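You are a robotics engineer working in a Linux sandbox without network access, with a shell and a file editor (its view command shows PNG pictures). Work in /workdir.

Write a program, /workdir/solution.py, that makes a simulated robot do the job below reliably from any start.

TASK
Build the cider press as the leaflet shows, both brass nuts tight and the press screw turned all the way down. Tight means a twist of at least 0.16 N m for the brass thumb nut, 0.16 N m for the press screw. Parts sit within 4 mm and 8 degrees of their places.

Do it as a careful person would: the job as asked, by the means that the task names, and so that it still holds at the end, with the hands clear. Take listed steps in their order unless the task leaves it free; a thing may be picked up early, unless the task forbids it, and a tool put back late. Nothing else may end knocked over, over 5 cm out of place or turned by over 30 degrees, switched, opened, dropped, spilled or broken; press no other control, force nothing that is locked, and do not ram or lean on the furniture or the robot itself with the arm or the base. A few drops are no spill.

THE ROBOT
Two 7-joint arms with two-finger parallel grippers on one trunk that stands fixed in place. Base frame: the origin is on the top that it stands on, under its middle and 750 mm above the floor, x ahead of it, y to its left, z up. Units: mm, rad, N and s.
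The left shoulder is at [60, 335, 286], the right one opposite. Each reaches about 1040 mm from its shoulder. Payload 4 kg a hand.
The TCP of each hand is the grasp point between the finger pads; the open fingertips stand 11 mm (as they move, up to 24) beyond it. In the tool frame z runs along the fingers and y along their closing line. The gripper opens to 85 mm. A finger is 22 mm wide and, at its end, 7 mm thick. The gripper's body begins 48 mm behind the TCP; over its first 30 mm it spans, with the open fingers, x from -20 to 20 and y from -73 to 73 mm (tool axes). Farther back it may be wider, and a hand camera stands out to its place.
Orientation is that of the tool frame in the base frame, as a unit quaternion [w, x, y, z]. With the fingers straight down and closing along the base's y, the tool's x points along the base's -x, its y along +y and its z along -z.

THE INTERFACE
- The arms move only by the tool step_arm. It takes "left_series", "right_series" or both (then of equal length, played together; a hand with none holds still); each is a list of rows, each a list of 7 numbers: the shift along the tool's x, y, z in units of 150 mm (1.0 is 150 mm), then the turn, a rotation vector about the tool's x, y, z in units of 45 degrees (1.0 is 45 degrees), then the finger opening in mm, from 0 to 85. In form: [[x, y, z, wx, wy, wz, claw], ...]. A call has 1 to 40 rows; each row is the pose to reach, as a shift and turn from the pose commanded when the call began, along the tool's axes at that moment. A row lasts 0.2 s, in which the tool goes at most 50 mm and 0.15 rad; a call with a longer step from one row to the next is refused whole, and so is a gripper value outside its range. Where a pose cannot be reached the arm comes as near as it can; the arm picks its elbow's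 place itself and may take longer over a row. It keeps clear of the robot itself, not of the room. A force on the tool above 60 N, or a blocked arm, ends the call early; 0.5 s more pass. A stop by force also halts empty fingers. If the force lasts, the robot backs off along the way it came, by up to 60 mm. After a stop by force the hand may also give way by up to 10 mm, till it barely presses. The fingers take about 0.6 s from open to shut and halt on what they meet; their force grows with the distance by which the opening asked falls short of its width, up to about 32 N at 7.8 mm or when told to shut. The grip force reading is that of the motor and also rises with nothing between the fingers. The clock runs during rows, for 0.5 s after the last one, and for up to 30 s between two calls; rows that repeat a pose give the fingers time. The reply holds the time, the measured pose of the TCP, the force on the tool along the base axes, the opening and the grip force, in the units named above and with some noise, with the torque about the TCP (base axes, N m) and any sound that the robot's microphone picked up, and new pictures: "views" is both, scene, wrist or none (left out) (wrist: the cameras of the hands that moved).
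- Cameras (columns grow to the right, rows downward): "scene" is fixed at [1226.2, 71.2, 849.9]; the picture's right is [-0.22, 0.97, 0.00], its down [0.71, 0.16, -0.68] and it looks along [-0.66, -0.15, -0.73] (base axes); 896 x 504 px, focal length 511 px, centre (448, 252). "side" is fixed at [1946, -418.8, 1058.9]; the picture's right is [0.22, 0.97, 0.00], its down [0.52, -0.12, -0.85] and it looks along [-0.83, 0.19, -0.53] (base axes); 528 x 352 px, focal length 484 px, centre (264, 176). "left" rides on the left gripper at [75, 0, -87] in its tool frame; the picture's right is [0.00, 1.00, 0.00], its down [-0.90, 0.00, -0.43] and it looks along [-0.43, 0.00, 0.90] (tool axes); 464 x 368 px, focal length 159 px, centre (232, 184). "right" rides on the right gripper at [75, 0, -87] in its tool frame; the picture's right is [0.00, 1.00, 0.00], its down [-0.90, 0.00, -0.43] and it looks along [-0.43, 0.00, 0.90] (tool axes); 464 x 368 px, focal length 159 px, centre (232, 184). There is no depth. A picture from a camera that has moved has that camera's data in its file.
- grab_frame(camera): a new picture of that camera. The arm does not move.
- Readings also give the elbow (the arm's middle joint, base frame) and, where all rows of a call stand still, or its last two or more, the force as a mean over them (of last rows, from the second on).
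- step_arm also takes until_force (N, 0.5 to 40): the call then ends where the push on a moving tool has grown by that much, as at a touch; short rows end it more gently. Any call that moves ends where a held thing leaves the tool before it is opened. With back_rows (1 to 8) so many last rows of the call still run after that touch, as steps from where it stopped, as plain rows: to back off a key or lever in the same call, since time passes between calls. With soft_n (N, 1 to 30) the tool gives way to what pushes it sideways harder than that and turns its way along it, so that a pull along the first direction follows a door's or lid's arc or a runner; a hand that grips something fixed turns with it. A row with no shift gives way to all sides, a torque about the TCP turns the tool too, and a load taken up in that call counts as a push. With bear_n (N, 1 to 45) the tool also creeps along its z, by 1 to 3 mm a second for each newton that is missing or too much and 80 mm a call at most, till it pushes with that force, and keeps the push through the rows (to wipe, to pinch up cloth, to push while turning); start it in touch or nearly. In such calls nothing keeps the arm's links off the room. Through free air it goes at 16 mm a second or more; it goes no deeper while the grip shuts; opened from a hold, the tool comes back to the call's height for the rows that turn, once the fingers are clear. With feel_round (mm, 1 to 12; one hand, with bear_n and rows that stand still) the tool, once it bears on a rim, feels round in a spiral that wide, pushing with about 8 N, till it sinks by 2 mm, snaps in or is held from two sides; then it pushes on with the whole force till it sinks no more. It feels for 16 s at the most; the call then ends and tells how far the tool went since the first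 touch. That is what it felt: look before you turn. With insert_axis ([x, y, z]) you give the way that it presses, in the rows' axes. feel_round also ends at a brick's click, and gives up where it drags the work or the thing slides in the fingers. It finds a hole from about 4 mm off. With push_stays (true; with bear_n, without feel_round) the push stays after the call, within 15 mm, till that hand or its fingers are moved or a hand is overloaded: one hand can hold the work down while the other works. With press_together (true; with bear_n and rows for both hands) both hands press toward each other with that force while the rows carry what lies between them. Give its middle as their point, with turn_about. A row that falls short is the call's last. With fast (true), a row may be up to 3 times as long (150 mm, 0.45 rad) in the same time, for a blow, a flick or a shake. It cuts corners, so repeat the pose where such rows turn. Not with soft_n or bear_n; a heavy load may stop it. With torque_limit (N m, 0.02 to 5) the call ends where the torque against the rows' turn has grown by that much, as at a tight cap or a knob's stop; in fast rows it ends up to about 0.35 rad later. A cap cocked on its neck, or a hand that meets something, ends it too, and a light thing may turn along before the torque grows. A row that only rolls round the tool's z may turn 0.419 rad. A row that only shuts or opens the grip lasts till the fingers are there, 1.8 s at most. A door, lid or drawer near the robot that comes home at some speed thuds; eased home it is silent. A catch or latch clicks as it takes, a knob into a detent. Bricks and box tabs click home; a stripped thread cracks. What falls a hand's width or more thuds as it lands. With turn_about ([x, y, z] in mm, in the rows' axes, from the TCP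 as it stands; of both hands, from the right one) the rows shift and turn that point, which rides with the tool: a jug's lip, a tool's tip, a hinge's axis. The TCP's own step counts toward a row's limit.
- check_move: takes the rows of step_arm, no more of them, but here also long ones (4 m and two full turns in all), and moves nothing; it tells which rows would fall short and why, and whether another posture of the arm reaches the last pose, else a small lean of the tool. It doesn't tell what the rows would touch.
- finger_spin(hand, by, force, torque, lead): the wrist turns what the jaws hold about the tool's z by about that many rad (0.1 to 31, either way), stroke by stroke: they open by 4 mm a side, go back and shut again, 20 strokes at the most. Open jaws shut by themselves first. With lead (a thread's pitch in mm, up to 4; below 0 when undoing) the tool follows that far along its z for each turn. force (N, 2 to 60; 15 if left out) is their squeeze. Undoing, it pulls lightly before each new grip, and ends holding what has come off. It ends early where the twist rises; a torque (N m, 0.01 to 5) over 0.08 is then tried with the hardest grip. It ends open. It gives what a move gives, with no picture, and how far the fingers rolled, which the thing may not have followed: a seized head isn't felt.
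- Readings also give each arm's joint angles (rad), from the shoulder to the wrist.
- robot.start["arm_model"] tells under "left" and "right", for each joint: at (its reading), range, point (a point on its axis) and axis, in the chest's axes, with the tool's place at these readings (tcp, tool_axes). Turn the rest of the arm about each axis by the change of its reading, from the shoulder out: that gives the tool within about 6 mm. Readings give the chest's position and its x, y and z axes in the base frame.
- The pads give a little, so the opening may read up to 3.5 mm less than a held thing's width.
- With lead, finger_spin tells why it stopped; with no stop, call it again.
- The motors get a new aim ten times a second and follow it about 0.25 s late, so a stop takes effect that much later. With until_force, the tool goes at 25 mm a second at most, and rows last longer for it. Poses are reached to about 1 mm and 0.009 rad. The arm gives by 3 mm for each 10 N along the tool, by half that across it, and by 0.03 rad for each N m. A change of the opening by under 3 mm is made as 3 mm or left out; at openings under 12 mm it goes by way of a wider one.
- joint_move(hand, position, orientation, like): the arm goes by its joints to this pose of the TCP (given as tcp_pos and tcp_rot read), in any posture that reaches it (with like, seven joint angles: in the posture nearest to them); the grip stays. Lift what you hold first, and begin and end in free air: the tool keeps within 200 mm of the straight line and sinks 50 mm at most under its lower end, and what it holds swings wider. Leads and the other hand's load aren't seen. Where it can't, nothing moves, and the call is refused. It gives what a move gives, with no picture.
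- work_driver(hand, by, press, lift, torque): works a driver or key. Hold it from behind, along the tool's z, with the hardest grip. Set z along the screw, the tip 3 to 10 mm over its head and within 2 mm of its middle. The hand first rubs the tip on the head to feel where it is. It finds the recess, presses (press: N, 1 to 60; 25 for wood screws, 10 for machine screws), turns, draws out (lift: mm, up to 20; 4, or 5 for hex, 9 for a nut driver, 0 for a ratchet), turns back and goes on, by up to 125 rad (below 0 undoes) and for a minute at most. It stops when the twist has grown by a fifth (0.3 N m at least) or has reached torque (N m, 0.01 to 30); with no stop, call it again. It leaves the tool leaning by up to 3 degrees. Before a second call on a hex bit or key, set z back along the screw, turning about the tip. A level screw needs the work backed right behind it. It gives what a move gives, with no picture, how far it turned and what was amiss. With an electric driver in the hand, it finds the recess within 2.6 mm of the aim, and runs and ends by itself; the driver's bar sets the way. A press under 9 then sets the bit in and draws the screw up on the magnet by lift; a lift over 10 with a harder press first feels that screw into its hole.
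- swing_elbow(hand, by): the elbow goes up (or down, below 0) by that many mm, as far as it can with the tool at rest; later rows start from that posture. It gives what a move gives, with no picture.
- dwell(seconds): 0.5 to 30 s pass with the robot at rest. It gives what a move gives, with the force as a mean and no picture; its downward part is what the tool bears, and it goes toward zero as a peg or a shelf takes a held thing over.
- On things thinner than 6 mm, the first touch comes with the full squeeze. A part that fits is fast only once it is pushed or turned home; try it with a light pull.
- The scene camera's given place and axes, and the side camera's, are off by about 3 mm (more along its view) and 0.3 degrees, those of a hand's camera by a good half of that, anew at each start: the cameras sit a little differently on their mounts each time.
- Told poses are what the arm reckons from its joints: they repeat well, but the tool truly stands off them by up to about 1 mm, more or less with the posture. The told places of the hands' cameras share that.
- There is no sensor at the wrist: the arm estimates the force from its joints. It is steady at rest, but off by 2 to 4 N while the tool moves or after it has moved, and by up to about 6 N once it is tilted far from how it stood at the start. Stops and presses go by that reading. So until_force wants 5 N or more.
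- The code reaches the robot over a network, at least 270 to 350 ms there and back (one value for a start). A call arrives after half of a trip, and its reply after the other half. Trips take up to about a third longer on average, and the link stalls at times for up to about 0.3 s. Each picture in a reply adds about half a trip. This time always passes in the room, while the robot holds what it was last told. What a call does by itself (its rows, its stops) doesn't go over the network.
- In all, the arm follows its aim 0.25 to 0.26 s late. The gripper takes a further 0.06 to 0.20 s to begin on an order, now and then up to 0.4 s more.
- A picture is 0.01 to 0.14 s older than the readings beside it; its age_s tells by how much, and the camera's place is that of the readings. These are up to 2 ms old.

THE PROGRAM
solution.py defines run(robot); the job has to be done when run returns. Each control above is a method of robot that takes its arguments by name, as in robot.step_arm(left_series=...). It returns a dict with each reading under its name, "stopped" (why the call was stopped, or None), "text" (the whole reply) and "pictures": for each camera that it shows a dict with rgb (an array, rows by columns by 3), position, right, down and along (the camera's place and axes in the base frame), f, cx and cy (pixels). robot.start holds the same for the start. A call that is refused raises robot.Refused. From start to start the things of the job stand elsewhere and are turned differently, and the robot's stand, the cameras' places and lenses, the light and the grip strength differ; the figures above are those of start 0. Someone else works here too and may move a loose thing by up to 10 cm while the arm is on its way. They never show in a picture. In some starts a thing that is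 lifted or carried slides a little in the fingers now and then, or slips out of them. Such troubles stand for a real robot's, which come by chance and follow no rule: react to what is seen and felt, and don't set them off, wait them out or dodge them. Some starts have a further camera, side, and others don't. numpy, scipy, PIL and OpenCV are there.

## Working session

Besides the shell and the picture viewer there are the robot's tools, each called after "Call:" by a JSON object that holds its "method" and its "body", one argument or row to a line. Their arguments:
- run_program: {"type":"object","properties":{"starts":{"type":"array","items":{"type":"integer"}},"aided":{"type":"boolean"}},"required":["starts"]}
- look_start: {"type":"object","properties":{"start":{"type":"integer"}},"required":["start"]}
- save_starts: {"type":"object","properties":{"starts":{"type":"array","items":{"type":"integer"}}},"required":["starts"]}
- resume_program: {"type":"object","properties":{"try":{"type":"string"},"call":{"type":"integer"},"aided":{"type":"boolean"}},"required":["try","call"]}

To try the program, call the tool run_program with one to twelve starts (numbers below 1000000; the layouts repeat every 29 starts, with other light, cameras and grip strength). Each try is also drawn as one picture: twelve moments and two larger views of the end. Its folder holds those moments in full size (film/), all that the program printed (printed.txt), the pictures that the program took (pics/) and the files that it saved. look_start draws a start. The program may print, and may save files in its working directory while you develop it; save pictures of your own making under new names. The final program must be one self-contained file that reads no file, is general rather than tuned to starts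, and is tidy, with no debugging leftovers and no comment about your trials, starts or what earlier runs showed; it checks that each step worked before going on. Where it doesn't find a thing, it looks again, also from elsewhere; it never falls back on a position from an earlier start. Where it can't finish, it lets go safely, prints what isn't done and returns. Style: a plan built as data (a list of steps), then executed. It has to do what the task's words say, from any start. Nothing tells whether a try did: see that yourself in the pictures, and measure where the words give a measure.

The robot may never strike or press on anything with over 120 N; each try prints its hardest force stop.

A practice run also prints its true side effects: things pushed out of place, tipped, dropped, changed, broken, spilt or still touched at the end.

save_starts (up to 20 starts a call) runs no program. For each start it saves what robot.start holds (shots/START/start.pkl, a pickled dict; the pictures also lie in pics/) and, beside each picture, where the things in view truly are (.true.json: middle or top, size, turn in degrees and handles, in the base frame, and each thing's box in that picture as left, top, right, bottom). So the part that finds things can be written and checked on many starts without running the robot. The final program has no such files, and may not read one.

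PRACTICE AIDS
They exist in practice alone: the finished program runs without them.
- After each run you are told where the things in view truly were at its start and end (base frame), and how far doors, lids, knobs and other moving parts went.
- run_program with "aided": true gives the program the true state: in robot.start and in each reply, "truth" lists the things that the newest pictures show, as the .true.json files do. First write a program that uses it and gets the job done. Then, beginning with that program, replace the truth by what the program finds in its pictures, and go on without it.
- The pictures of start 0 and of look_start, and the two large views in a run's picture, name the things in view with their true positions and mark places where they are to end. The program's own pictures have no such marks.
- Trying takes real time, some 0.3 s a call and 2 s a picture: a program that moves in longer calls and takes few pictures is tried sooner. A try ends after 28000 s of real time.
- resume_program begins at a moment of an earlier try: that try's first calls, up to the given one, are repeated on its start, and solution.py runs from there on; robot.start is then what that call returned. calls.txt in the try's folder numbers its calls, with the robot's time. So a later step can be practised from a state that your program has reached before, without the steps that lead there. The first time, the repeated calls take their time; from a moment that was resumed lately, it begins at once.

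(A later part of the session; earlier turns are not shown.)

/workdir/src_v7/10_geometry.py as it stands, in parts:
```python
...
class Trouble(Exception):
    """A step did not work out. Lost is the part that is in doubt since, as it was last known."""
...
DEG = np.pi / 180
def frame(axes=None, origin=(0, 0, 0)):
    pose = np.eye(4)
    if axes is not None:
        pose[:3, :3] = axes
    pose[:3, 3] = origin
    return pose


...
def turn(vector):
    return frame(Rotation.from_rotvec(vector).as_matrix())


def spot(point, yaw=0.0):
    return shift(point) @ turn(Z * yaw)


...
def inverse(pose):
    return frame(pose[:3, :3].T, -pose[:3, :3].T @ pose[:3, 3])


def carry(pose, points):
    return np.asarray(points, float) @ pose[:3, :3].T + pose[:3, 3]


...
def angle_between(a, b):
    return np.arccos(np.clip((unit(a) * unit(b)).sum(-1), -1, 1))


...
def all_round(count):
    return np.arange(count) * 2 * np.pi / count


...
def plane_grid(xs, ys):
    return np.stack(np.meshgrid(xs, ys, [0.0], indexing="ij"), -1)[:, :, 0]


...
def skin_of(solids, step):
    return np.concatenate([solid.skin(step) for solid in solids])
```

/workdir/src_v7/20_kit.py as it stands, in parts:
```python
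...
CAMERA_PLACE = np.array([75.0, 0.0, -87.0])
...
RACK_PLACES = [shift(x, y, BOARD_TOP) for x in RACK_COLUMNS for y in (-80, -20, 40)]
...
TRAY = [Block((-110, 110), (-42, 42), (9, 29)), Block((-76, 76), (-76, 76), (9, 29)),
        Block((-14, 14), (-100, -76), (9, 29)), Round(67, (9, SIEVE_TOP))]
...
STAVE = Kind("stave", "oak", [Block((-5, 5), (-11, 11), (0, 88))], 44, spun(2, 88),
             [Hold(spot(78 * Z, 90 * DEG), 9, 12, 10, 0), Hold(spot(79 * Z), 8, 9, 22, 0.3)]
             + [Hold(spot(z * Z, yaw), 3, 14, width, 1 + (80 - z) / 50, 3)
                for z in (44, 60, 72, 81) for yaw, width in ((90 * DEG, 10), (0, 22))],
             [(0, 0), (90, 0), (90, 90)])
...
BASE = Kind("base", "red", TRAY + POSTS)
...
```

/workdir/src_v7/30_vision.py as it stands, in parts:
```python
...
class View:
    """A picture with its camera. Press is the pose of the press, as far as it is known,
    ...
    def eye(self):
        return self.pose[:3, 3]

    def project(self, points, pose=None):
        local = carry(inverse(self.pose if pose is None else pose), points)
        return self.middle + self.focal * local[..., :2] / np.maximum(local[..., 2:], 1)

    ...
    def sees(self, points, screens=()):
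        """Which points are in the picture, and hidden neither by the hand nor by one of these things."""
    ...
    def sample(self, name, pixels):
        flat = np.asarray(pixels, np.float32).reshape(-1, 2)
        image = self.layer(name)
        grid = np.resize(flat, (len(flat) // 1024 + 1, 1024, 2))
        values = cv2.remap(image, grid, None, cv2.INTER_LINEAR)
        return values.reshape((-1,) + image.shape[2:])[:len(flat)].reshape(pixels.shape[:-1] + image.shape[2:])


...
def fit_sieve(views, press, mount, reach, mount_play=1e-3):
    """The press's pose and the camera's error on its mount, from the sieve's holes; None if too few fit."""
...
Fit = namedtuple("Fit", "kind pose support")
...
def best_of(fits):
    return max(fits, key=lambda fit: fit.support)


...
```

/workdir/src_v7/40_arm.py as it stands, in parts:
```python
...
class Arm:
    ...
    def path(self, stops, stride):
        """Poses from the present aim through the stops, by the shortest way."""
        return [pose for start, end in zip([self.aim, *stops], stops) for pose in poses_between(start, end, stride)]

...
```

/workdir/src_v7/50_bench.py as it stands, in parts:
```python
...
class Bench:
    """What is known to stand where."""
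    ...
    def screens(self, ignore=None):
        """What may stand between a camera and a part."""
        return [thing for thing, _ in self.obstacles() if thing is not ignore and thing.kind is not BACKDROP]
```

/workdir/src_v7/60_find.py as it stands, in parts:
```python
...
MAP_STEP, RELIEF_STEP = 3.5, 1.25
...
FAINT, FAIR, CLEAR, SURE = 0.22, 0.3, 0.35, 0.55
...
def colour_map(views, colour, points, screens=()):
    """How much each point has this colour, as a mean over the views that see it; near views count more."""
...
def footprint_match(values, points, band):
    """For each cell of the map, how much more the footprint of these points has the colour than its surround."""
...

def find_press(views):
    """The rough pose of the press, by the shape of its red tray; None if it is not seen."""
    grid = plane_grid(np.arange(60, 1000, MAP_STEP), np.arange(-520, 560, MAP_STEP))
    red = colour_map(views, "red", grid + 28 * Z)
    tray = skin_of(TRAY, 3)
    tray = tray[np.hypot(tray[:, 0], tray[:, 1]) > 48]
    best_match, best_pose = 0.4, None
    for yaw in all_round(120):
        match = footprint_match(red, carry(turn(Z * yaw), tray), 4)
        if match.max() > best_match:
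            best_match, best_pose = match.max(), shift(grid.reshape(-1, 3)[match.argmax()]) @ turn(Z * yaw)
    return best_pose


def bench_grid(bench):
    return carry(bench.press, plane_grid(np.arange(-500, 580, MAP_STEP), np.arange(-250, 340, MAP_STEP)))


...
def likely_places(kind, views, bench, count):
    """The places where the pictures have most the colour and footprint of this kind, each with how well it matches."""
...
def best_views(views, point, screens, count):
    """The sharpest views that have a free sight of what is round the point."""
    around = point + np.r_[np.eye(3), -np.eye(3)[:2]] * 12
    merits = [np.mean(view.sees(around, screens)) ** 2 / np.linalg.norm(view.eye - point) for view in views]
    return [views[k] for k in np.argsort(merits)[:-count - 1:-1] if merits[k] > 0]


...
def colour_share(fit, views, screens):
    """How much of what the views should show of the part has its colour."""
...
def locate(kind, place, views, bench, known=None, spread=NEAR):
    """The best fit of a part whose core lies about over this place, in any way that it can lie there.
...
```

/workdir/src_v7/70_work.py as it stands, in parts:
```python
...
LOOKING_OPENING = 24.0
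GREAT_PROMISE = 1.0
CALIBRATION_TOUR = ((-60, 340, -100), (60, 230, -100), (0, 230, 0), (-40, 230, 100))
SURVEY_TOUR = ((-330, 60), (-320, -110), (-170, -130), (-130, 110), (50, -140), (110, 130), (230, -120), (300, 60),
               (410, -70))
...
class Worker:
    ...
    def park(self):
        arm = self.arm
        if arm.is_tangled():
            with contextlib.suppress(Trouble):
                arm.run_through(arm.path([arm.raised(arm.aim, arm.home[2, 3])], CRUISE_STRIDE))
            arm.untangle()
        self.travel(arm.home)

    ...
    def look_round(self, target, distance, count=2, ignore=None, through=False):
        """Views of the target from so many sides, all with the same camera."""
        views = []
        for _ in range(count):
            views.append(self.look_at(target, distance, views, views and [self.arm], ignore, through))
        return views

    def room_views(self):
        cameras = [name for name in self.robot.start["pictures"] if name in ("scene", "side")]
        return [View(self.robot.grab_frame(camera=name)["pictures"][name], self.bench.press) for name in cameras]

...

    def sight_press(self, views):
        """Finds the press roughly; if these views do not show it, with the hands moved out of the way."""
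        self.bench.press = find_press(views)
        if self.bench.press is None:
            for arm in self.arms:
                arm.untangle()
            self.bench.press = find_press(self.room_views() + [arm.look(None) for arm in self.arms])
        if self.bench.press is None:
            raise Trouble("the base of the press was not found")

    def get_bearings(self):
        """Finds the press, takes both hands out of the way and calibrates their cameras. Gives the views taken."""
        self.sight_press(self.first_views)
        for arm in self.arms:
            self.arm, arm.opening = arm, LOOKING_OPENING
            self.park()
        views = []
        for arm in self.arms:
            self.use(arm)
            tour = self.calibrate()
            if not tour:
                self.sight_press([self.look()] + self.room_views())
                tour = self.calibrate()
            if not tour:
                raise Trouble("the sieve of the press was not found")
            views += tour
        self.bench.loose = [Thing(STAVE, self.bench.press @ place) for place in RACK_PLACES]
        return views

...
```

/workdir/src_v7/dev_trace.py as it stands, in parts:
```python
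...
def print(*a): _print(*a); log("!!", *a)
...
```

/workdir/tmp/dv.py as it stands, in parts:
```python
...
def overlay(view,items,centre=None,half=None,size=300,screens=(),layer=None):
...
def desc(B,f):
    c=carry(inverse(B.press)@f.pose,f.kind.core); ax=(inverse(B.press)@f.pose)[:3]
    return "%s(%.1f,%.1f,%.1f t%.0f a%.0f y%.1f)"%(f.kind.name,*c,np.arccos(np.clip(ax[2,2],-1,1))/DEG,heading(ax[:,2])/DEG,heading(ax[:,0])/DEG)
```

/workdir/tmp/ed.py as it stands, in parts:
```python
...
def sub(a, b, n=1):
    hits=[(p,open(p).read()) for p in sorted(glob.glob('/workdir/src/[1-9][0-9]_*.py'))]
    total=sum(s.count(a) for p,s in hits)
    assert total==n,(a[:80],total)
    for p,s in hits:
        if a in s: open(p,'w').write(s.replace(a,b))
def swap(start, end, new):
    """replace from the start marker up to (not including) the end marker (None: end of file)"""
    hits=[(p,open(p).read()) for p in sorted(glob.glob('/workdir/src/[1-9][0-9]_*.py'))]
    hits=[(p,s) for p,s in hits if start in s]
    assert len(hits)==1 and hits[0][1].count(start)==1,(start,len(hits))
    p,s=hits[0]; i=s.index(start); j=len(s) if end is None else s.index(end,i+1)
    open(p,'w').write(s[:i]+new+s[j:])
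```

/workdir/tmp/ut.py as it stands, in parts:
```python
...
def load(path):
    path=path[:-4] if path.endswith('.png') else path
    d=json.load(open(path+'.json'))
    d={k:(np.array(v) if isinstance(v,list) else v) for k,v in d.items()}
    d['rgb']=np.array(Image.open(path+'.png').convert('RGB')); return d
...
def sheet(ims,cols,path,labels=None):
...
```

```bash
cd /workdir; cat tmp/ed.py; cat src/50_bench.py; cat src/dev_survey.py | head -30; cat src/dev_trace.py; cat build.sh; grep -n "def untangle" -A22 src/40_arm.py
```

```text
import glob
def sub(a, b, n=1):
    hits=[(p,open(p).read()) for p in sorted(glob.glob('/workdir/src/[1-9][0-9]_*.py'))]
    total=sum(s.count(a) for p,s in hits)
    assert total==n,(a[:80],total)
    for p,s in hits:
        if a in s: open(p,'w').write(s.replace(a,b))
def swap(start, end, new):
    """replace from the start marker up to (not including) the end marker (None: end of file)"""
    hits=[(p,open(p).read()) for p in sorted(glob.glob('/workdir/src/[1-9][0-9]_*.py'))]
    hits=[(p,s) for p,s in hits if start in s]
    assert len(hits)==1 and hits[0][1].count(start)==1,(start,len(hits))
    p,s=hits[0]; i=s.index(start); j=len(s) if end is None else s.index(end,i+1)
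    open(p,'w').write(s[:i]+new+s[j:])


# ---------------------------------------------------------------- the bench

class Thing:
    def __init__(self, kind, pose):
        self.kind, self.pose = kind, pose

    @property
    def middle(self):
        return carry(self.pose, self.kind.bounds.middle)

    @property
    def core(self):
        return carry(self.pose, self.kind.core)

    @property
    def top(self):
        return np.r_[self.core[:2], carry(self.pose, self.kind.skin)[:, 2].max()]


class Bench:
    """What is known to stand where."""

    def __init__(self):
        self.press = None
        self.leaflet = None
        self.cloth = None
        self.loose = []
        self.seated = []
        self.lost = []

    def obstacles(self):
        """Each thing with the doubt about its place. Until the leaflet is found, all behind the board is shut."""
        leaflet = self.leaflet or Thing(BACKDROP, self.press @ shift(0, BOARD.high[1] + 15, 0) @ LEAFLET_LEAN)
        fixed = [Thing(BASE, self.press), Thing(RACK, self.press)] + self.seated
        loose = self.loose + [self.cloth] * bool(self.cloth)
        return [(thing, 0.0) for thing in fixed] + [(thing, 2.5) for thing in loose] + [(leaflet, 6.0)]

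    def imagine(self, thing, pose):
        """The loose thing and the bench as they would be with the thing at this pose."""
        moved, after = Thing(thing.kind, pose), copy.copy(self)
        after.loose = [moved if other is thing else other for other in self.loose]
        return moved, after

    @contextlib.contextmanager
    def presume_seated(self, thing):
        """Counts the part as seated, and as lost if there is trouble."""
        self.seated.append(thing)
        try:
            yield thing
        except Trouble:
            self.lost.append(self.seated.pop())
            raise

    def above_ground(self, points):
        """The distance of points from the table and the board."""
        return np.minimum(points[..., 2], BOARD.distance(carry(inverse(self.press), points)))

    def room(self, body, ignore=None, enough=20.0):
        """The least distance between the body's points and anything on the bench."""
        body = body[body[:, 2] - body[:, 3] < 300]
        return self.room_beside(body, ignore, np.min(self.above_ground(body[:, :3]) - body[:, 3], initial=enough))

    def room_beside(self, body, ignore, least):
        """The same as room, the ground left out."""
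        points, keep = body[:, :3], body[:, 3]
        for thing, doubt in self.obstacles():
            radius = thing.kind.size + doubt + max(least, 0)
            near = np.square(points - thing.middle).sum(1) < np.square(radius + keep)
            if thing is not ignore and near.any():
                local = carry(inverse(thing.pose), points[near])
                least = min(least, (distance_to(thing.kind.solids, local) - keep[near]).min() - doubt)
        return least

    def relief(self, middle, step, half, ignore):
        """The heights of all that stands round the middle, on a grid along the axes of that pose."""
        ticks = np.arange(-half, half + 1) * step
        ground = carry(middle, plane_grid(ticks, ticks))
        heights = np.where(self.above_ground(ground + 5 * Z) < 0, BOARD_TOP, 0).astype(np.float32)
        skins = [carry(thing.pose, thing.kind.skin) for thing in self.screens(ignore)]
        points = carry(inverse(middle), np.concatenate(skins))
        cells = np.round(points[:, :2] / step).astype(int) + half
        inside = np.all((cells >= 0) & (cells <= 2 * half), 1)
        np.maximum.at(heights, tuple(cells[inside].T), points[inside, 2])
        return ndimage.grey_closing(heights, size=(int(7 / step) + 1,) * 2)

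    def doubt_of(self, kind, points):
        """How much of its credit a sighting loses at these points: the shadows in the rack look like brass."""
        return 0.3 * (kind.colour == "warm") * (OVER_RACK.distance(carry(inverse(self.press), points)) < 0)

    def rack_place(self, kind, pose):
        """The pose squared up between the rack's rails, if it is that of a stave standing there; else None."""
        local = inverse(self.press) @ pose
        x, y, z = max(carry(local, [0 * Z, 2 * kind.core]), key=lambda end: end[2])
        column = min(RACK_COLUMNS, key=lambda column: abs(column - x))
        if kind is STAVE and abs(x - column) < 8 and -110 < y < 70 and 88 < z < 114 and abs(local[2, 2]) > 0.95:
            return self.press @ shift(column, y, BOARD_TOP)
        return None

    def screens(self, ignore=None):
        """What may stand between a camera and a part."""
        return [thing for thing, _ in self.obstacles() if thing is not ignore and thing.kind is not BACKDROP]
def run(robot):
    robot = Proxy(robot)
    t0 = time.time()
    try:
        W = Worker(robot); B = W.bench
        L, R = W.arms
        B.press = find_press([View(p, hand=(a.pose, a.width) if a else None) for p, a in
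             ((p, {"left": L, "right": R}.get(n)) for n, p in robot.start["pictures"].items())])
        L.opening = R.opening = 24
        W.park(); W.arm = R; W.park()
        log("parked", L.joints, R.joints, L.elbow - L.posture(L.pose).elbow, R.elbow - R.posture(R.pose).elbow)
        for v in W.room_views(): keep("room", v, truth=robot.truth)
        for A in (L, R):
            for v in W.calibrate(A): keep("cal" + A.side[0], v)
            log("FIT", A.side, untwist(B.press) * [1,1,1,1,1,1000], untwist(A.mount) * [1,1,1,1000,1000,1000], time.time() - t0)
        for at in SURVEY_TOUR:
            v = keep("sur", W.look_at(carry(B.press, (*at, 45)), 260), press=B.press)
            A = W.arm
            log(at, A.side, rel(B.press, v.pose)[:3], A.joints, A.elbow - A.posture(A.pose).elbow, A.posture(A.pose)[2:])
        W.park()
        log("time", time.time() - t0, robot.n)
    finally: dump()
T0 = time.time()
CUR = {}
def desc(kind, pose):
    B = CUR["b"].bench
    c = carry(inverse(B.press) @ pose, kind.core); ax = (inverse(B.press) @ pose)[:3]
    return "%s(%.1f,%.1f,%.1f t%.0f a%.0f y%.1f)" % (kind.name, *c, np.arccos(np.clip(ax[2, 2], -1, 1)) / DEG, heading(ax[:, 2]) / DEG, heading(ax[:, 0]) / DEG)
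def state():
    b = CUR["b"]; B = b.bench; L = b.arm.load
    ts = lambda l: [(t.kind.name, t.pose.copy()) for t in l]
    return dict(press=B.press, loose=ts(B.loose), seated=ts(B.seated), leaflet=B.leaflet.pose if B.leaflet else None, side=b.arm.side,
                load=(L.kind.name, L.pose, L.width, L.origin) if L else None, step=b.to_do[0].title if b.to_do else "", call=b.robot.n, truth=b.robot.truth,
                lost=ts(B.lost), mounts=[a.mount for a in b.arms], left=len(b.to_do))
def wrap(owner, name, after=None, before=None):
    get, put = (owner.__getitem__, owner.__setitem__) if isinstance(owner, dict) else (lambda n: getattr(owner, n), lambda n, f: setattr(owner, n, f))
    old = get(name)
    def new(*a, **k):
        pre = before(*a, **k) if before else None
        t = time.time()
        out = old(*a, **k)
        if after: after(out, pre, time.time() - t, *a, **k)
        return out
    put(name, new)
import sys
G = globals()
def caller():
    f = sys._getframe(2)
    while f.f_code.co_name in ("new", "<lambda>", "<genexpr>", "<listcomp>", "look_at", "on_refine", "look", "best_of", "refit", "look_round", "on_locate", "on_share", "is_still_there"): f = f.f_back
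    return f.f_code.co_name
wrap(Arm, "look", lambda v, p, t, arm, press: keep(caller(), v, **state()) if caller() not in ("calibrate", "place", "check_seat") or CUR.get("all") else None)
wrap(Worker, "room_views", lambda vs, p, t, w: [keep("room", v, **state()) for v in vs])
wrap(Worker, "calibrate", lambda o, p, t, w: log("FIT", w.arm.side, untwist(w.bench.press) * [1,1,1,1,1,1000], untwist(w.arm.mount) * [1,1,1,1000,1000,1000]))
def on_survey(o, p, t, w, *a):
    B = w.bench
    log("STOCK %.0fs" % t, sum(x.kind is STAVE for x in B.loose), " ".join(desc(x.kind, x.pose) for x in B.loose if B.rack_place(x.kind, x.pose) is None), "leaflet", bool(B.leaflet), "cloth", bool(B.cloth))
wrap(Worker, "survey", on_survey)



def on_locate(f, p, t, kind, place, views, *a, **k):
    log("  locate", caller(), len(views), desc(kind, f.pose), "%.2f %.1fs" % (f.support, t))
wrap(G, "locate", on_locate)
def on_refine(f, p, t, kind, pose, views, *a, **k):
    c = caller()
    if c in ("take_hold", "see_load", "see_guide", "see_seated"):
        fr = CUR["b"].arm.pose if c in ("take_hold", "see_load") else CUR["b"].bench.press
        d = carry(f.pose, kind.core) - carry(pose, kind.core); r = untwist(f.pose @ inverse(pose))[3:] / DEG
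        log("  %s %s sup %.2f d" % (c, kind.name, f.support), fr[:3, :3].T @ d, fr[:3, :3].T @ r, len(views))
wrap(G, "refine", on_refine)
def on_sieve(o, p, t, views, press, *a):
    if caller() == "see_guide": log("  sieve", rel(press, o[0])[[0, 1, 5]] if o else None)
wrap(G, "fit_sieve", on_sieve)
def on_plan(tr, p, t, thing, goals, *a, **k):
    if thing not in CUR["b"].bench.loose + CUR["b"].bench.seated: return
    if not tr: return log("  plan none %.1fs" % t, len(goals))
    pk, pl = thing.pose @ tr.grasp, tr.goal @ tr.grasp
    tip = carry(tr.grasp, (0, 0, fingertip(tr.width)))
    log("  plan %s w%.0f tip" % (tr.arm.side, tr.width), tip, "lean %.0f/%.0f" % (angle_between(pk[:3, 2], -Z) / DEG, angle_between(pl[:3, 2], -Z) / DEG), "ease %.2f/%.2f" % (tr.arm.ease(pk), tr.arm.ease(pl)), "->", desc(thing.kind, tr.goal), "%.1fs" % t)
wrap(G, "plan_transfer", on_plan)
wrap(Builder, "take_hold", lambda o, p, t, b, *a: log("  width %.1f" % b.arm.width))
def on_feel(o, p, t, arm, stop, *a):
    log("  feel", "touch" if o else "free", rel(CUR["b"].bench.press, arm.pose @ arm.load.pose if arm.load else arm.pose)[:3], "left %.1f" % (arm.pose[2, 3] - stop[2, 3]), "F", arm.reply[arm.side + "_force"])
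wrap(Arm, "feel", on_feel)
def on_follow(o, p, t, arm, reply, wanted=None):
    if wanted is not None:
        e = untwist(inverse(wanted) @ arm.pose)
        if np.abs(e[:3]).max() > 1.5 or np.abs(e[3:]).max() > .02: log("    off", e[:3], e[3:] * 1000, arm.joints)
wrap(Arm, "follow", on_follow)
for name in ("place", "tighten"):
    wrap(Builder, name, before=lambda b, step: log("== %s  #%d %.0fs" % (step.title, b.robot.n, time.time() - T0)))
wrap(G, "plan_drag", lambda o, p, t, thing, *a: log("  drag", o and (o[0].side, CUR["b"].bench.press[:3, :3].T @ o[2][:3, 3]), "%.0fs" % t))
def before_cruise(arm, poses):
    P = np.array(poses); e = arm.ease(P); r = CUR["b"].bench.room(arm.body(P, max(arm.width, arm.opening), arm.load))
    if e.min() < min(e[0], 0) - 0.15 or r < 0.3: log("    route h%.0f ease %.2f room %.1f" % (P[:, 2, 3].max(), e.min(), r))
wrap(Arm, "cruise", before=before_cruise)
SAG = []
def before_lift(arm):
    p = arm.posture(arm.pose); sag = p.elbow[2] - arm.elbow[2]; B = CUR["b"].bench; gap = 999
    if B.leaflet: gap = distance_to(LEAFLET.solids, carry(inverse(B.leaflet.pose), np.r_[np.linspace(arm.shoulder, arm.elbow, 30), np.linspace(arm.elbow, p.wrist, 20)])).min()
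    SAG.append((sag, gap, abs(arm.joints[4]), abs(arm.joints[5]), abs(arm.joints[6])))
    if sag > 70 or gap < 62: log("    sag %.0f gap %.0f" % (sag, gap), arm.joints)
wrap(Arm, "lift_elbow", before=before_lift)
_print = print
def print(*a): _print(*a); log("!!", *a)
def run(robot):
    robot = Proxy(robot)
    b = CUR["b"] = Builder(robot, make_plan())
    try:
        trial(b)
        print("Not done: " + "; ".join(step.title for step in b.to_do[:2]) if b.to_do else "The press is built.")
    except Exception as e:
        log(traceback.format_exc()); _print("CRASH", repr(e)[:200])
    finally:
        S = np.array(SAG or [[0] * 5]); log("END #%d %.0fs" % (robot.n, time.time() - T0), "legs %d lifts %d" % (len(S), (S[:, 0] > 15).sum()), "max", S.max(0), "min", S.min(0)); dump()
def trial(b): b.build()
#!/bin/bash
cd /workdir; cat src/[1-9][0-9]_*.py $(for f in "$@"; do echo src/dev_$f.py; done) > solution.py; python -c "import ast;ast.parse(open('solution.py').read())"
206:    def untangle(self):
207-        """Goes by the joints to over its home, elbow up: in one move, or else in small ones that stay high."""
208-        _, wrist, _, lean, bend, _, roll = self.posture(self.home)
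209-        goal = np.array([self.swivel_sense * heading(wrist - self.shoulder), lean, 0, 1.15, 0, bend,
210-                         self.roll_sense * roll])
211-        for count in (1, 12):
212-            way = np.linspace(self.joints, goal, count + 1)[1:]
213-            if all(self.pose_at(joints)[2, 3] > min(self.pose[2, 3], 280) - 20 for joints in way):
214-                with contextlib.suppress(self.robot.Refused):
215-                    for joints in way:
216-                        self.go_by_joints(joints)
217-                    return
218-        raise Trouble(f"the {self.side} arm finds no way home")
```

```bash
cd /workdir; ls runs/037_start112/pics | grep scene.png | sort -n; ls runs/037_start112/pics | wc -l; ls runs/037_start112/film; head -5 runs/037_start112/calls.txt | cut -c1-200
```

```text
000_scene.png
075_scene.png
268_scene.png
531_scene.png
700_scene.png
852_scene.png
976_scene.png
1104_scene.png
1243_scene.png
1477_scene.png
1537_scene.png
964
00_0s.png
01_79s.png
02_251s.png
03_506s.png
04_1008s.png
05_1401s.png
06_2109s.png
07_2680s.png
08_3190s.png
09_3600s.png
10_4171s.png
11_4809s.png
1 4.4 s step_arm
2 6.8 s step_arm
3 10.2 s step_arm
4 12.9 s swing_elbow
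5 15.4 s step_arm
```

```bash
cd /workdir/tmp; python - <<'E'
from ed import *
swap('def find_press(views):','def bench_grid','''def find_press(views):
    """The likeliest rough fit of the press, by the shape of its red tray."""
    grid = plane_grid(np.arange(60, 1000, MAP_STEP), np.arange(-520, 560, MAP_STEP))
    red = colour_map(views, "red", grid + 28 * Z)
    tray, fits = skin_of(TRAY, 3), []
    tray = tray[np.hypot(tray[:, 0], tray[:, 1]) > 48]
    for yaw in all_round(120):
        match = footprint_match(red, carry(turn(Z * yaw), tray), 4)
        fits.append(Fit(BASE, spot(grid.reshape(-1, 3)[match.argmax()], yaw), match.max()))
    return best_of(fits)


''')
swap('    def sight_press(self, views):','    def get_bearings','''    def sight_press(self, views):
        """Finds the press roughly and takes both hands out of the way. Where the views leave doubt,
        the likeliest place is looked at from high up."""
        fit = find_press(views)
        self.bench.press = fit.pose
        for arm in self.arms:
            self.arm, arm.opening = arm, LOOKING_OPENING
            self.park()
        if fit.support < PLAIN_TRAY:
            fit = find_press(self.room_views() + self.look_round(fit.pose[:3, 3], 480, 3, through=True))
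            self.bench.press = fit.pose
        if fit.support < FAINT:
            raise Trouble("the base of the press was not found")

''')
sub('''        """Finds the press, takes both hands out of the way and calibrates their cameras. Gives the views taken."""
        self.sight_press(self.first_views)
        for arm in self.arms:
            self.arm, arm.opening = arm, LOOKING_OPENING
            self.park()
        views = []
''','''        """Finds the press and calibrates the hands' cameras. Gives the views taken."""
        first_views, self.first_views = self.first_views, None
        self.sight_press(first_views or self.room_views())
        views = []
''')
sub('GREAT_PROMISE = 1.0\n','GREAT_PROMISE = 1.0\nPLAIN_TRAY = 0.4\n')
E
grep -n "def spot" -A4 ../src/10_geometry.py
python - <<'E'
from PIL import Image
import sys; sys.path.insert(0,'/workdir/tmp')
from ut import sheet
d='/workdir/runs/037_start112/pics/'
ns=['075','268','531','700','852','976','1104','1243']
sheet([Image.open(d+n+'_scene.png').crop((350,130,620,350)).resize((540,440),Image.LANCZOS) for n in ns],3,'/workdir/tmp/a.png',ns)
E
```

```text
55:def spot(point, yaw=0.0):
56-    return shift(point) @ turn(Z * yaw)
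57-
58-
59-def twist(values):
```

View /workdir/tmp/a.png

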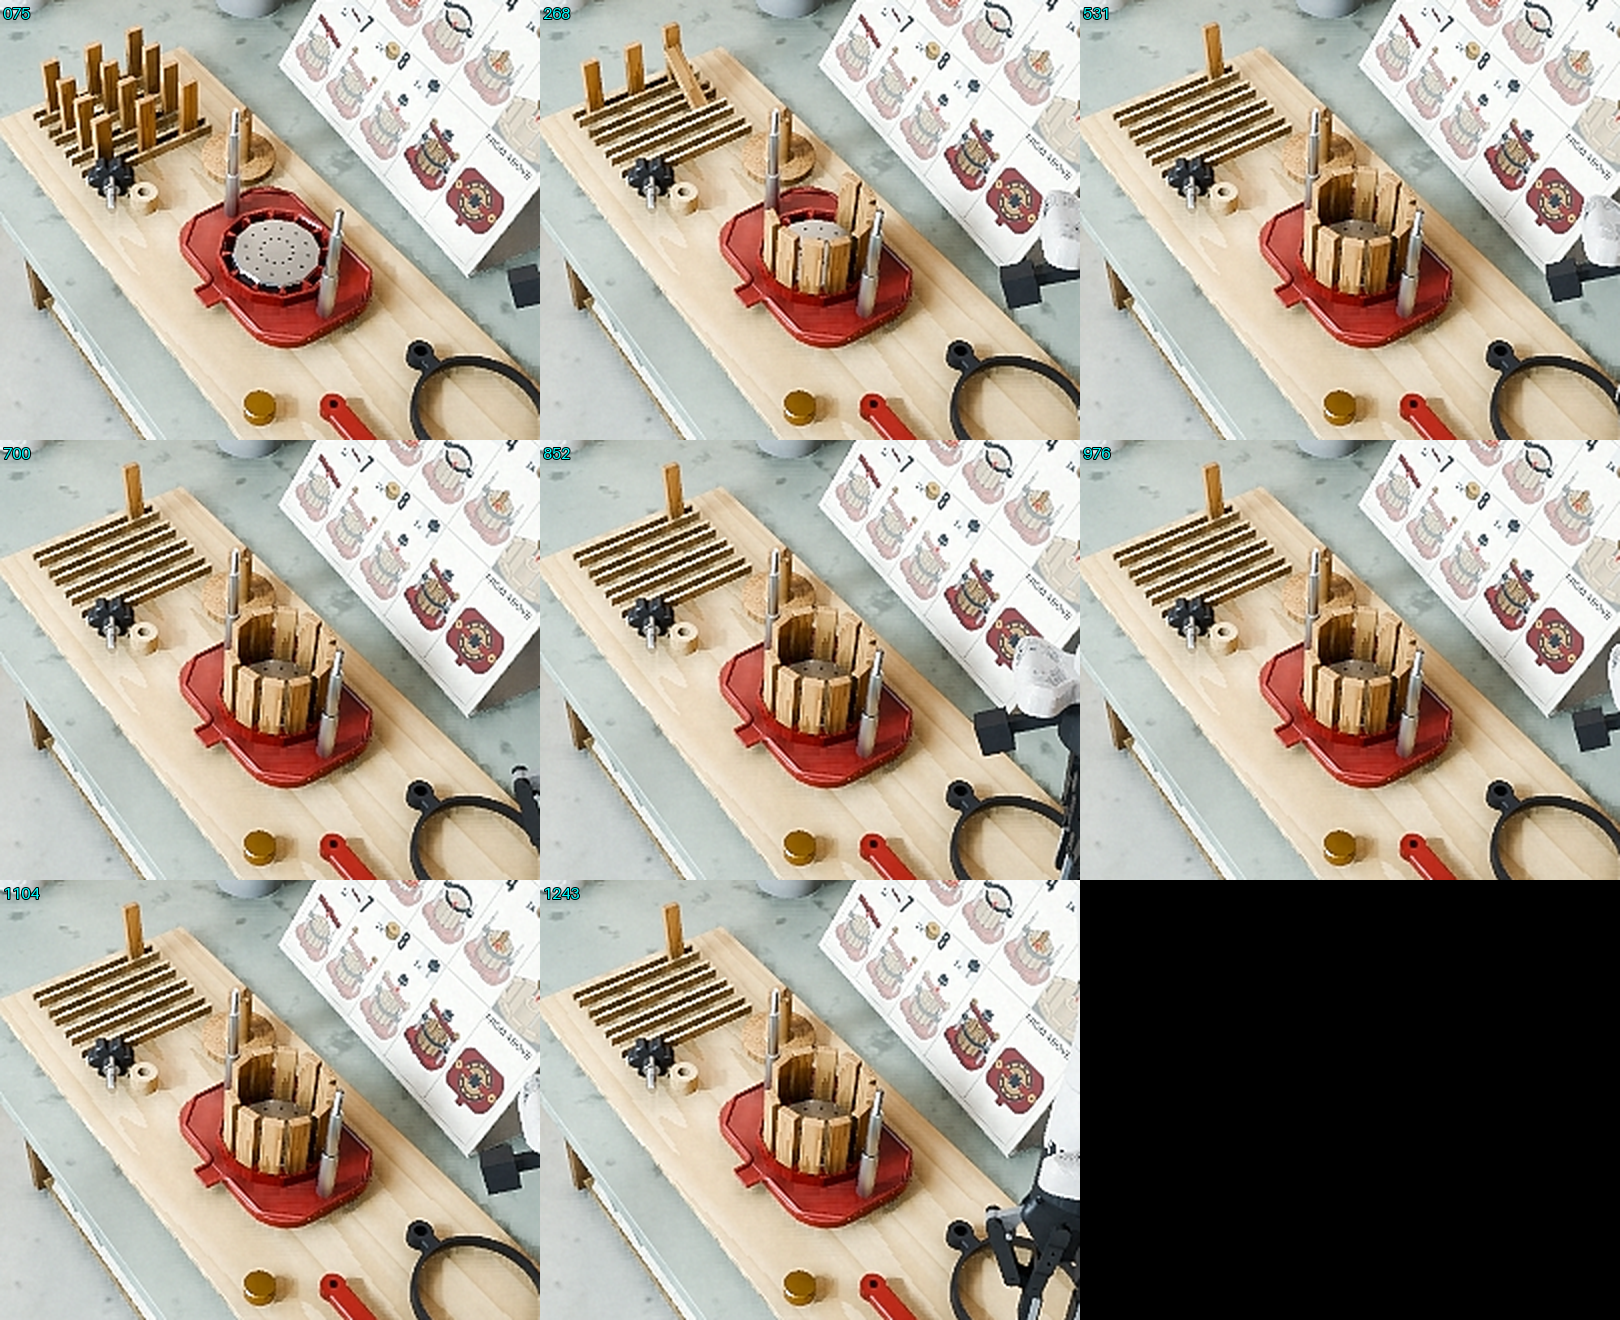

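```bash
cd /workdir/tmp; ls ../runs/037_start112/pics/*.png | xargs -n1 basename | sort -n | sed 's/.png//' | head -190 | tr '\n' ' '; grep -n "def look" -A10 ../src/40_arm.py; grep -n "CAMERA_PLACE =" -A3 ../src/*.py; grep -n "^STAVE\|^RACK\|^BARE" -A3 ../src/20_kit.py; cat g1.py | head -30
```

```text
000_left 000_right 000_scene 000_side 013_left 016_left 020_left 024_left 032_right 035_right 039_right 044_right 049_right 051_right 054_right 057_right 061_right 066_left 069_left 071_left 074_left 075_scene 076_side 079_left 082_left 086_left 090_left 093_left 097_left 101_left 104_left 108_left 119_left 125_left 134_left 140_left 149_left 155_left 165_left 171_left 181_left 186_left 196_left 202_left 211_left 216_left 225_left 230_left 240_left 242_left 244_left 250_right 253_right 256_right 263_left 265_left 267_left 268_scene 269_side 271_left 274_left 277_left 279_left 282_left 285_left 288_left 292_left 298_left 300_left 304_left 307_left 310_left 313_left 315_left 317_left 320_left 323_left 326_left 329_left 333_left 338_left 341_left 343_left 346_left 349_left 352_left 354_left 357_left 361_left 364_left 368_left 370_left 373_left 377_left 379_left 382_left 385_left 390_left 394_left 398_left 400_left 403_left 407_left 410_left 413_left 416_left 419_left 423_left 426_left 429_left 436_left 443_left 446_left 451_left 460_left 465_left 474_left 480_left 488_left 493_left 495_left 500_right 507_left 510_left 512_left 517_right 520_right 524_left 526_left 528_left 530_left 531_scene 532_side 534_left 537_left 540_left 543_left 545_left 548_left 554_left 556_left 559_left 563_left 565_left 568_left 572_left 574_left 578_left 580_left 582_left 585_left 588_left 590_left 593_left 596_left 599_left 602_left 605_left 609_left 612_left 615_left 617_left 620_left 622_left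 626_left 628_left 632_left 634_left 637_left 640_left 643_left 645_left 648_left 650_left 655_left 657_left 661_left 663_left 665_left 669_left 672_left 674_left 676_left 683_right 686_right 688_right 694_left 697_left 699_left 700_scene 65:    def look(self, press):
66-        self.play([self.aim], views="wrist")
67-        return View(self.reply["pictures"][self.side], press, (self.pose, self.width), self.mount)
68-
69-    def posture(self, poses):
70-        """How the arm stands at these poses with its elbow up: the wrist's distance from the shoulder,
71-        how far the upper arm leans out, how much the wrist bends, how far aside from downward, and its roll."""
72-        wrist = poses[..., :3, 3] - WRIST_TO_TCP * poses[..., :3, 2]
73-        length = np.linalg.norm(wrist - self.shoulder, axis=-1, keepdims=True)
74-        out = (wrist - self.shoulder) / length
75-        along = np.clip((length ** 2 + UPPER_ARM ** 2 - FOREARM ** 2) / (2 * length), -UPPER_ARM, UPPER_ARM)
../src/20_kit.py:5:CAMERA_PLACE = np.array([75.0, 0.0, -87.0])
../src/20_kit.py-6-PAD_HALF_WIDTH, PAD_THICKNESS = 11.0, 7.5
../src/20_kit.py-7-WRIST_SOLIDS = [Round(40, (-150, -92)), Round(46, (-330, -150)), Block((-58, -30), (-19, 19), (-119, -82)),
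../src/20_kit.py-8-                Block((38, 101), (-21, 21), (-122, -79)), Block((35, 72), (-46, 46), (-180, -148))]
51:RACK_COLUMNS = (-239, -281, -323, -365)
52:RACK_PLACES = [shift(x, y, BOARD_TOP) for x in RACK_COLUMNS for y in (-80, -20, 40)]
53-
54-BOARD = Block((-400, 400), (-156, 134), (-50, BOARD_TOP))
55-TRAY = [Block((-110, 110), (-42, 42), (9, 29)), Block((-76, 76), (-76, 76), (9, 29)),
--
64:BARE_BOARD = plane_grid(np.arange(-390, 391, 15), np.arange(-145, 126, 15)).reshape(-1, 3) + BOARD_TOP * Z
65:BARE_BOARD = BARE_BOARD[distance_to(TRAY + RAILS, BARE_BOARD) > 12]
66-
67-# The fingers come down the z axis of a hold's pose and shut along its y. They touch on a line of half length
68-# span, or as far to its sides as girth, and their tips go past its middle by depth. Cost tells how much worse
--
112:STAVE = Kind("stave", "oak", [Block((-5, 5), (-11, 11), (0, 88))], 44, spun(2, 88),
113-             [Hold(spot(78 * Z, 90 * DEG), 9, 12, 10, 0), Hold(spot(79 * Z), 8, 9, 22, 0.3)]
114-             + [Hold(spot(z * Z, yaw), 3, 14, width, 1 + (80 - z) / 50, 3)
115-                for z in (44, 60, 72, 81) for yaw, width in ((90 * DEG, 10), (0, 22))],
--
145:RACK = Kind("rack", None, RAILS + STAND)
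146-LEAFLET_LEAN = turn(-X * 29.5 * DEG)
147-LEAFLET = Kind("leaflet", "pale", [Block((-210, 210), (0, 2), (0, 302))])
148-BACKDROP = Kind("backdrop", None, [Block((-450, 450), (0, 60), (0, 302))])
from scene import *
runs=[p.split('/')[-2] for p in sorted(glob.glob('/workdir/runs/0[23][1278]_*/views.pkl')) if os.path.getsize(p)>1e6 and p.split('/')[-2]>'027']
for run in runs[int(sys.argv[1])::2]:
    A=views_of(run)
    V=[v for v in A if re.search('examine',v.tag) and re.search('cap|nut',v.d['step'])]; out=[]
    for a,b in zip(V[::2],V[1::2]):
        B=bench_of(a); L=[t for t in B.loose if t.kind in (CAP,NUT)]
        th=min(L,key=lambda t:sum(min(angle_between(carry(inverse(v.hand[0]),t.core)-CAMERA_PLACE,np.array(s)) for s in ((-.25,0,1),(-.15,.5,1),(-.15,-.5,1))) for v in (a,b)))
        F=[locate(k,th.core,[a,b],B,th) for k in (NUT,CAP)]
        out.append('%s n%.2f(t%.0f) c%.2f(t%.0f)'%(('CAP' if 'cap' in a.d['step'] else 'nut'),F[0].support,angle_between(F[0].pose[:3,2],Z)/DEG,F[1].support,angle_between(F[1].pose[:3,2],Z)/DEG))
    print(run,' | '.join(out))
```

```bash
cd /workdir/tmp; cat > rp.py <<'E'
from dv import *
CAM=frame(Rotation.from_matrix(np.array([[0,1,0],[-.9025,0,-.4307],[-.4307,0,.9025]]).T).as_matrix(),CAMERA_PLACE)
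class Run:
    def __init__(s,run):
        s.d=f'/workdir/runs/{run}/pics/'
        s.names=sorted([os.path.basename(p)[:-4] for p in glob.glob(s.d+'*.png')],key=lambda n:int(n.split('_')[0]))
        s.mount={}; s.press=None
        s.press=find_press([View(load(s.d+n)) for n in s.names if n.startswith('000')]).pose
        for side in ('left','right'):
            V=[s.view(n) for n in [n for n in s.names if side in n][1:5]]
            for v in V[:2]:
                r=fit_sieve([v],s.press,np.eye(4),16)
                if r: s.press=r[0]
            s.press,s.mount[side]=fit_sieve(V,s.press,np.eye(4),6,1)
    def view(s,n):
        p=load(s.d+n); side=n.split('_')[1]; v=View(p,s.press,None,s.mount.get(side,np.eye(4))); v.tag=n
        if side in('left','right'): v.hand=(v.told@inverse(CAM),24.)
        return v
    def surveys(s):
        for i,n in enumerate(s.names):
            if 'scene' in n and i>8:
                yield n,[s.view(m) for m in s.names[i-9:i]],[s.view(m) for m in s.names[i:i+2]]
def rackvals(B,V,pose,layer):
    line = carry(pose, np.arange(45, 85, 4)[:, None] * Z)
    sides = [view for view in V if view.sees(line).all() and angle_between(view.eye - line[-1], Z) > 15 * DEG]
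    return np.array([view.sample(layer, view.project(line)).mean() for view in sides])
if __name__=='__main__':
    R=Run('037_start112'); B=Bench(); B.press=R.press
    for n,V,F in R.surveys():
        print(n,'warm',np.array([rackvals(B,V,B.press@p,'warm').mean() for p in RACK_PLACES]))
        print(n,'oak ',np.array([rackvals(B,V,B.press@p,'oak').mean() for p in RACK_PLACES]))
        if 500<int(n.split('_')[0])<1300:
            L=likely_places(STAVE,V+F,B,30); tgt=carry(B.press@RACK_PLACES[-1],STAVE.core)
            print('   leads',[(i,round(float(m),2),round(np.linalg.norm((p-tgt)[:2]))) for i,(p,m) in enumerate(L) if np.linalg.norm((p-tgt)[:2])<40],len(L))
            f=locate(STAVE,np.r_[tgt[:2],0],V,B); print('   ',desc(B,f),f.support,colour_share(f,best_views(V,tgt+44*Z,B.screens(),4),B.screens()))
            if n.startswith('531'): sheet([overlay(v,[(STAVE,f.pose)],size=360,layer=l) for l in (None,'oak','warm') for v in best_views(V,tgt+44*Z,B.screens(),4)],4,'a.png')
E
OMP_NUM_THREADS=1 timeout 400 python -u rp.py
```

```text
075_scene warm [0.9  0.88 0.76 0.88 0.9  0.89 0.92 0.96 0.96 0.94 0.95 0.98]
075_scene oak  [1.   0.97 0.95 0.98 0.98 1.   0.99 1.   1.   1.   0.99 1.  ]
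268_scene warm [0.07 0.18 0.26 0.   0.22 0.25 0.   0.37 0.35 0.53  nan 0.42]
268_scene oak  [0.07 0.09 0.38 0.   0.14 0.18 0.   0.35 0.56 0.96  nan 0.76]
531_scene warm [0.12 0.35 0.1  0.04 0.14 0.15 0.08 0.14 0.1  0.   0.   0.93]
531_scene oak  [0.25 0.09 0.04 0.03 0.06 0.06 0.03 0.13 0.05 0.   0.   1.  ]
   leads [(0, 0.5, 6)] 30
    stave(-370.9,40.3,63.8 t6 a178 y4.5) 0.4129092931551858 0.5662072187917294
700_scene warm [0.31 0.   0.17 0.   0.   0.07  nan 0.08 0.24 0.   0.   0.78]
700_scene oak  [0.   0.04 0.24 0.01 0.   0.04  nan 0.06 0.28 0.   0.   0.98]
   leads [(6, 0.4, 2), (27, 0.24, 36)] 30
    stave(-369.2,40.5,53.3 t6 a-178 y0.3) 0.3557071438214341 0.6823368748652151
852_scene warm [0.   0.   0.1  0.01 0.01 0.   0.   0.   0.   0.   0.   0.01]
852_scene oak  [0.   0.   0.32 0.01 0.01 0.   0.   0.   0.   0.   0.   0.16]
   leads [(10, 0.4, 7)] 30
    stave(-369.3,53.7,57.6 t12 a-128 y3.3) 0.38012494533606 0.3610559138071474
976_scene warm [0.24 0.15 0.15 0.03 0.13 0.11 0.14 0.05 0.07 0.   0.   0.85]
976_scene oak  [0.   0.1  0.14 0.01 0.05 0.03 0.06 0.07 0.13 0.   0.   1.  ]
   leads [(5, 0.45, 2)] 30
    stave(-368.8,40.5,53.4 t7 a-180 y-3.7) 0.4150829417382853 0.6608651682401715
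1104_scene warm [0.03 0.   0.21  nan 0.03 0.12 0.   0.02 0.25 0.   0.   0.47]
1104_scene oak  [0.   0.   0.32  nan 0.   0.08 0.   0.01 0.28 0.   0.   0.52]
   leads [(12, 0.33, 12)] 30
    stave(-368.1,40.5,53.4 t7 a180 y-2.8) 0.38934490726499804 0.45461663975224287
1243_scene warm [0.13 0.15 0.19 0.02 0.13 0.21 0.04 0.08 0.14 0.01 0.   0.94]
1243_scene oak  [0.26 0.03 0.07 0.   0.04 0.11 0.02 0.07 0.07 0.   0.   1.  ]
   leads [(2, 0.42, 2)] 30
    stave(-369.0,41.1,53.0 t0 a-128 y-5.1) 0.4094815898941862 0.7007429810594125
1477_scene warm [0.   0.13 0.14 0.03 0.21 0.1  0.15 0.1  0.03 0.   0.   0.  ]
1477_scene oak  [0.   0.05 0.22 0.   0.12 0.05 0.09 0.08 0.04 0.   0.   0.01]
1537_scene warm [0.11 0.18 0.   0.14 0.08 0.   0.   0.05 0.   0.   0.   0.  ]
1537_scene oak  [0.02 0.2  0.   0.07 0.05 0.01 0.02 0.02 0.   0.   0.   0.  ]
/workdir/tmp/rp.py:30: RuntimeWarning: Mean of empty slice.
  print(n,'warm',np.array([rackvals(B,V,B.press@p,'warm').mean() for p in RACK_PLACES]))
numpy/_core/_methods.py:144: RuntimeWarning: invalid value encountered in scalar divide
  ret = ret.dtype.type(ret / rcount)
/workdir/tmp/rp.py:31: RuntimeWarning: Mean of empty slice.
  print(n,'oak ',np.array([rackvals(B,V,B.press@p,'oak').mean() for p in RACK_PLACES]))
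```

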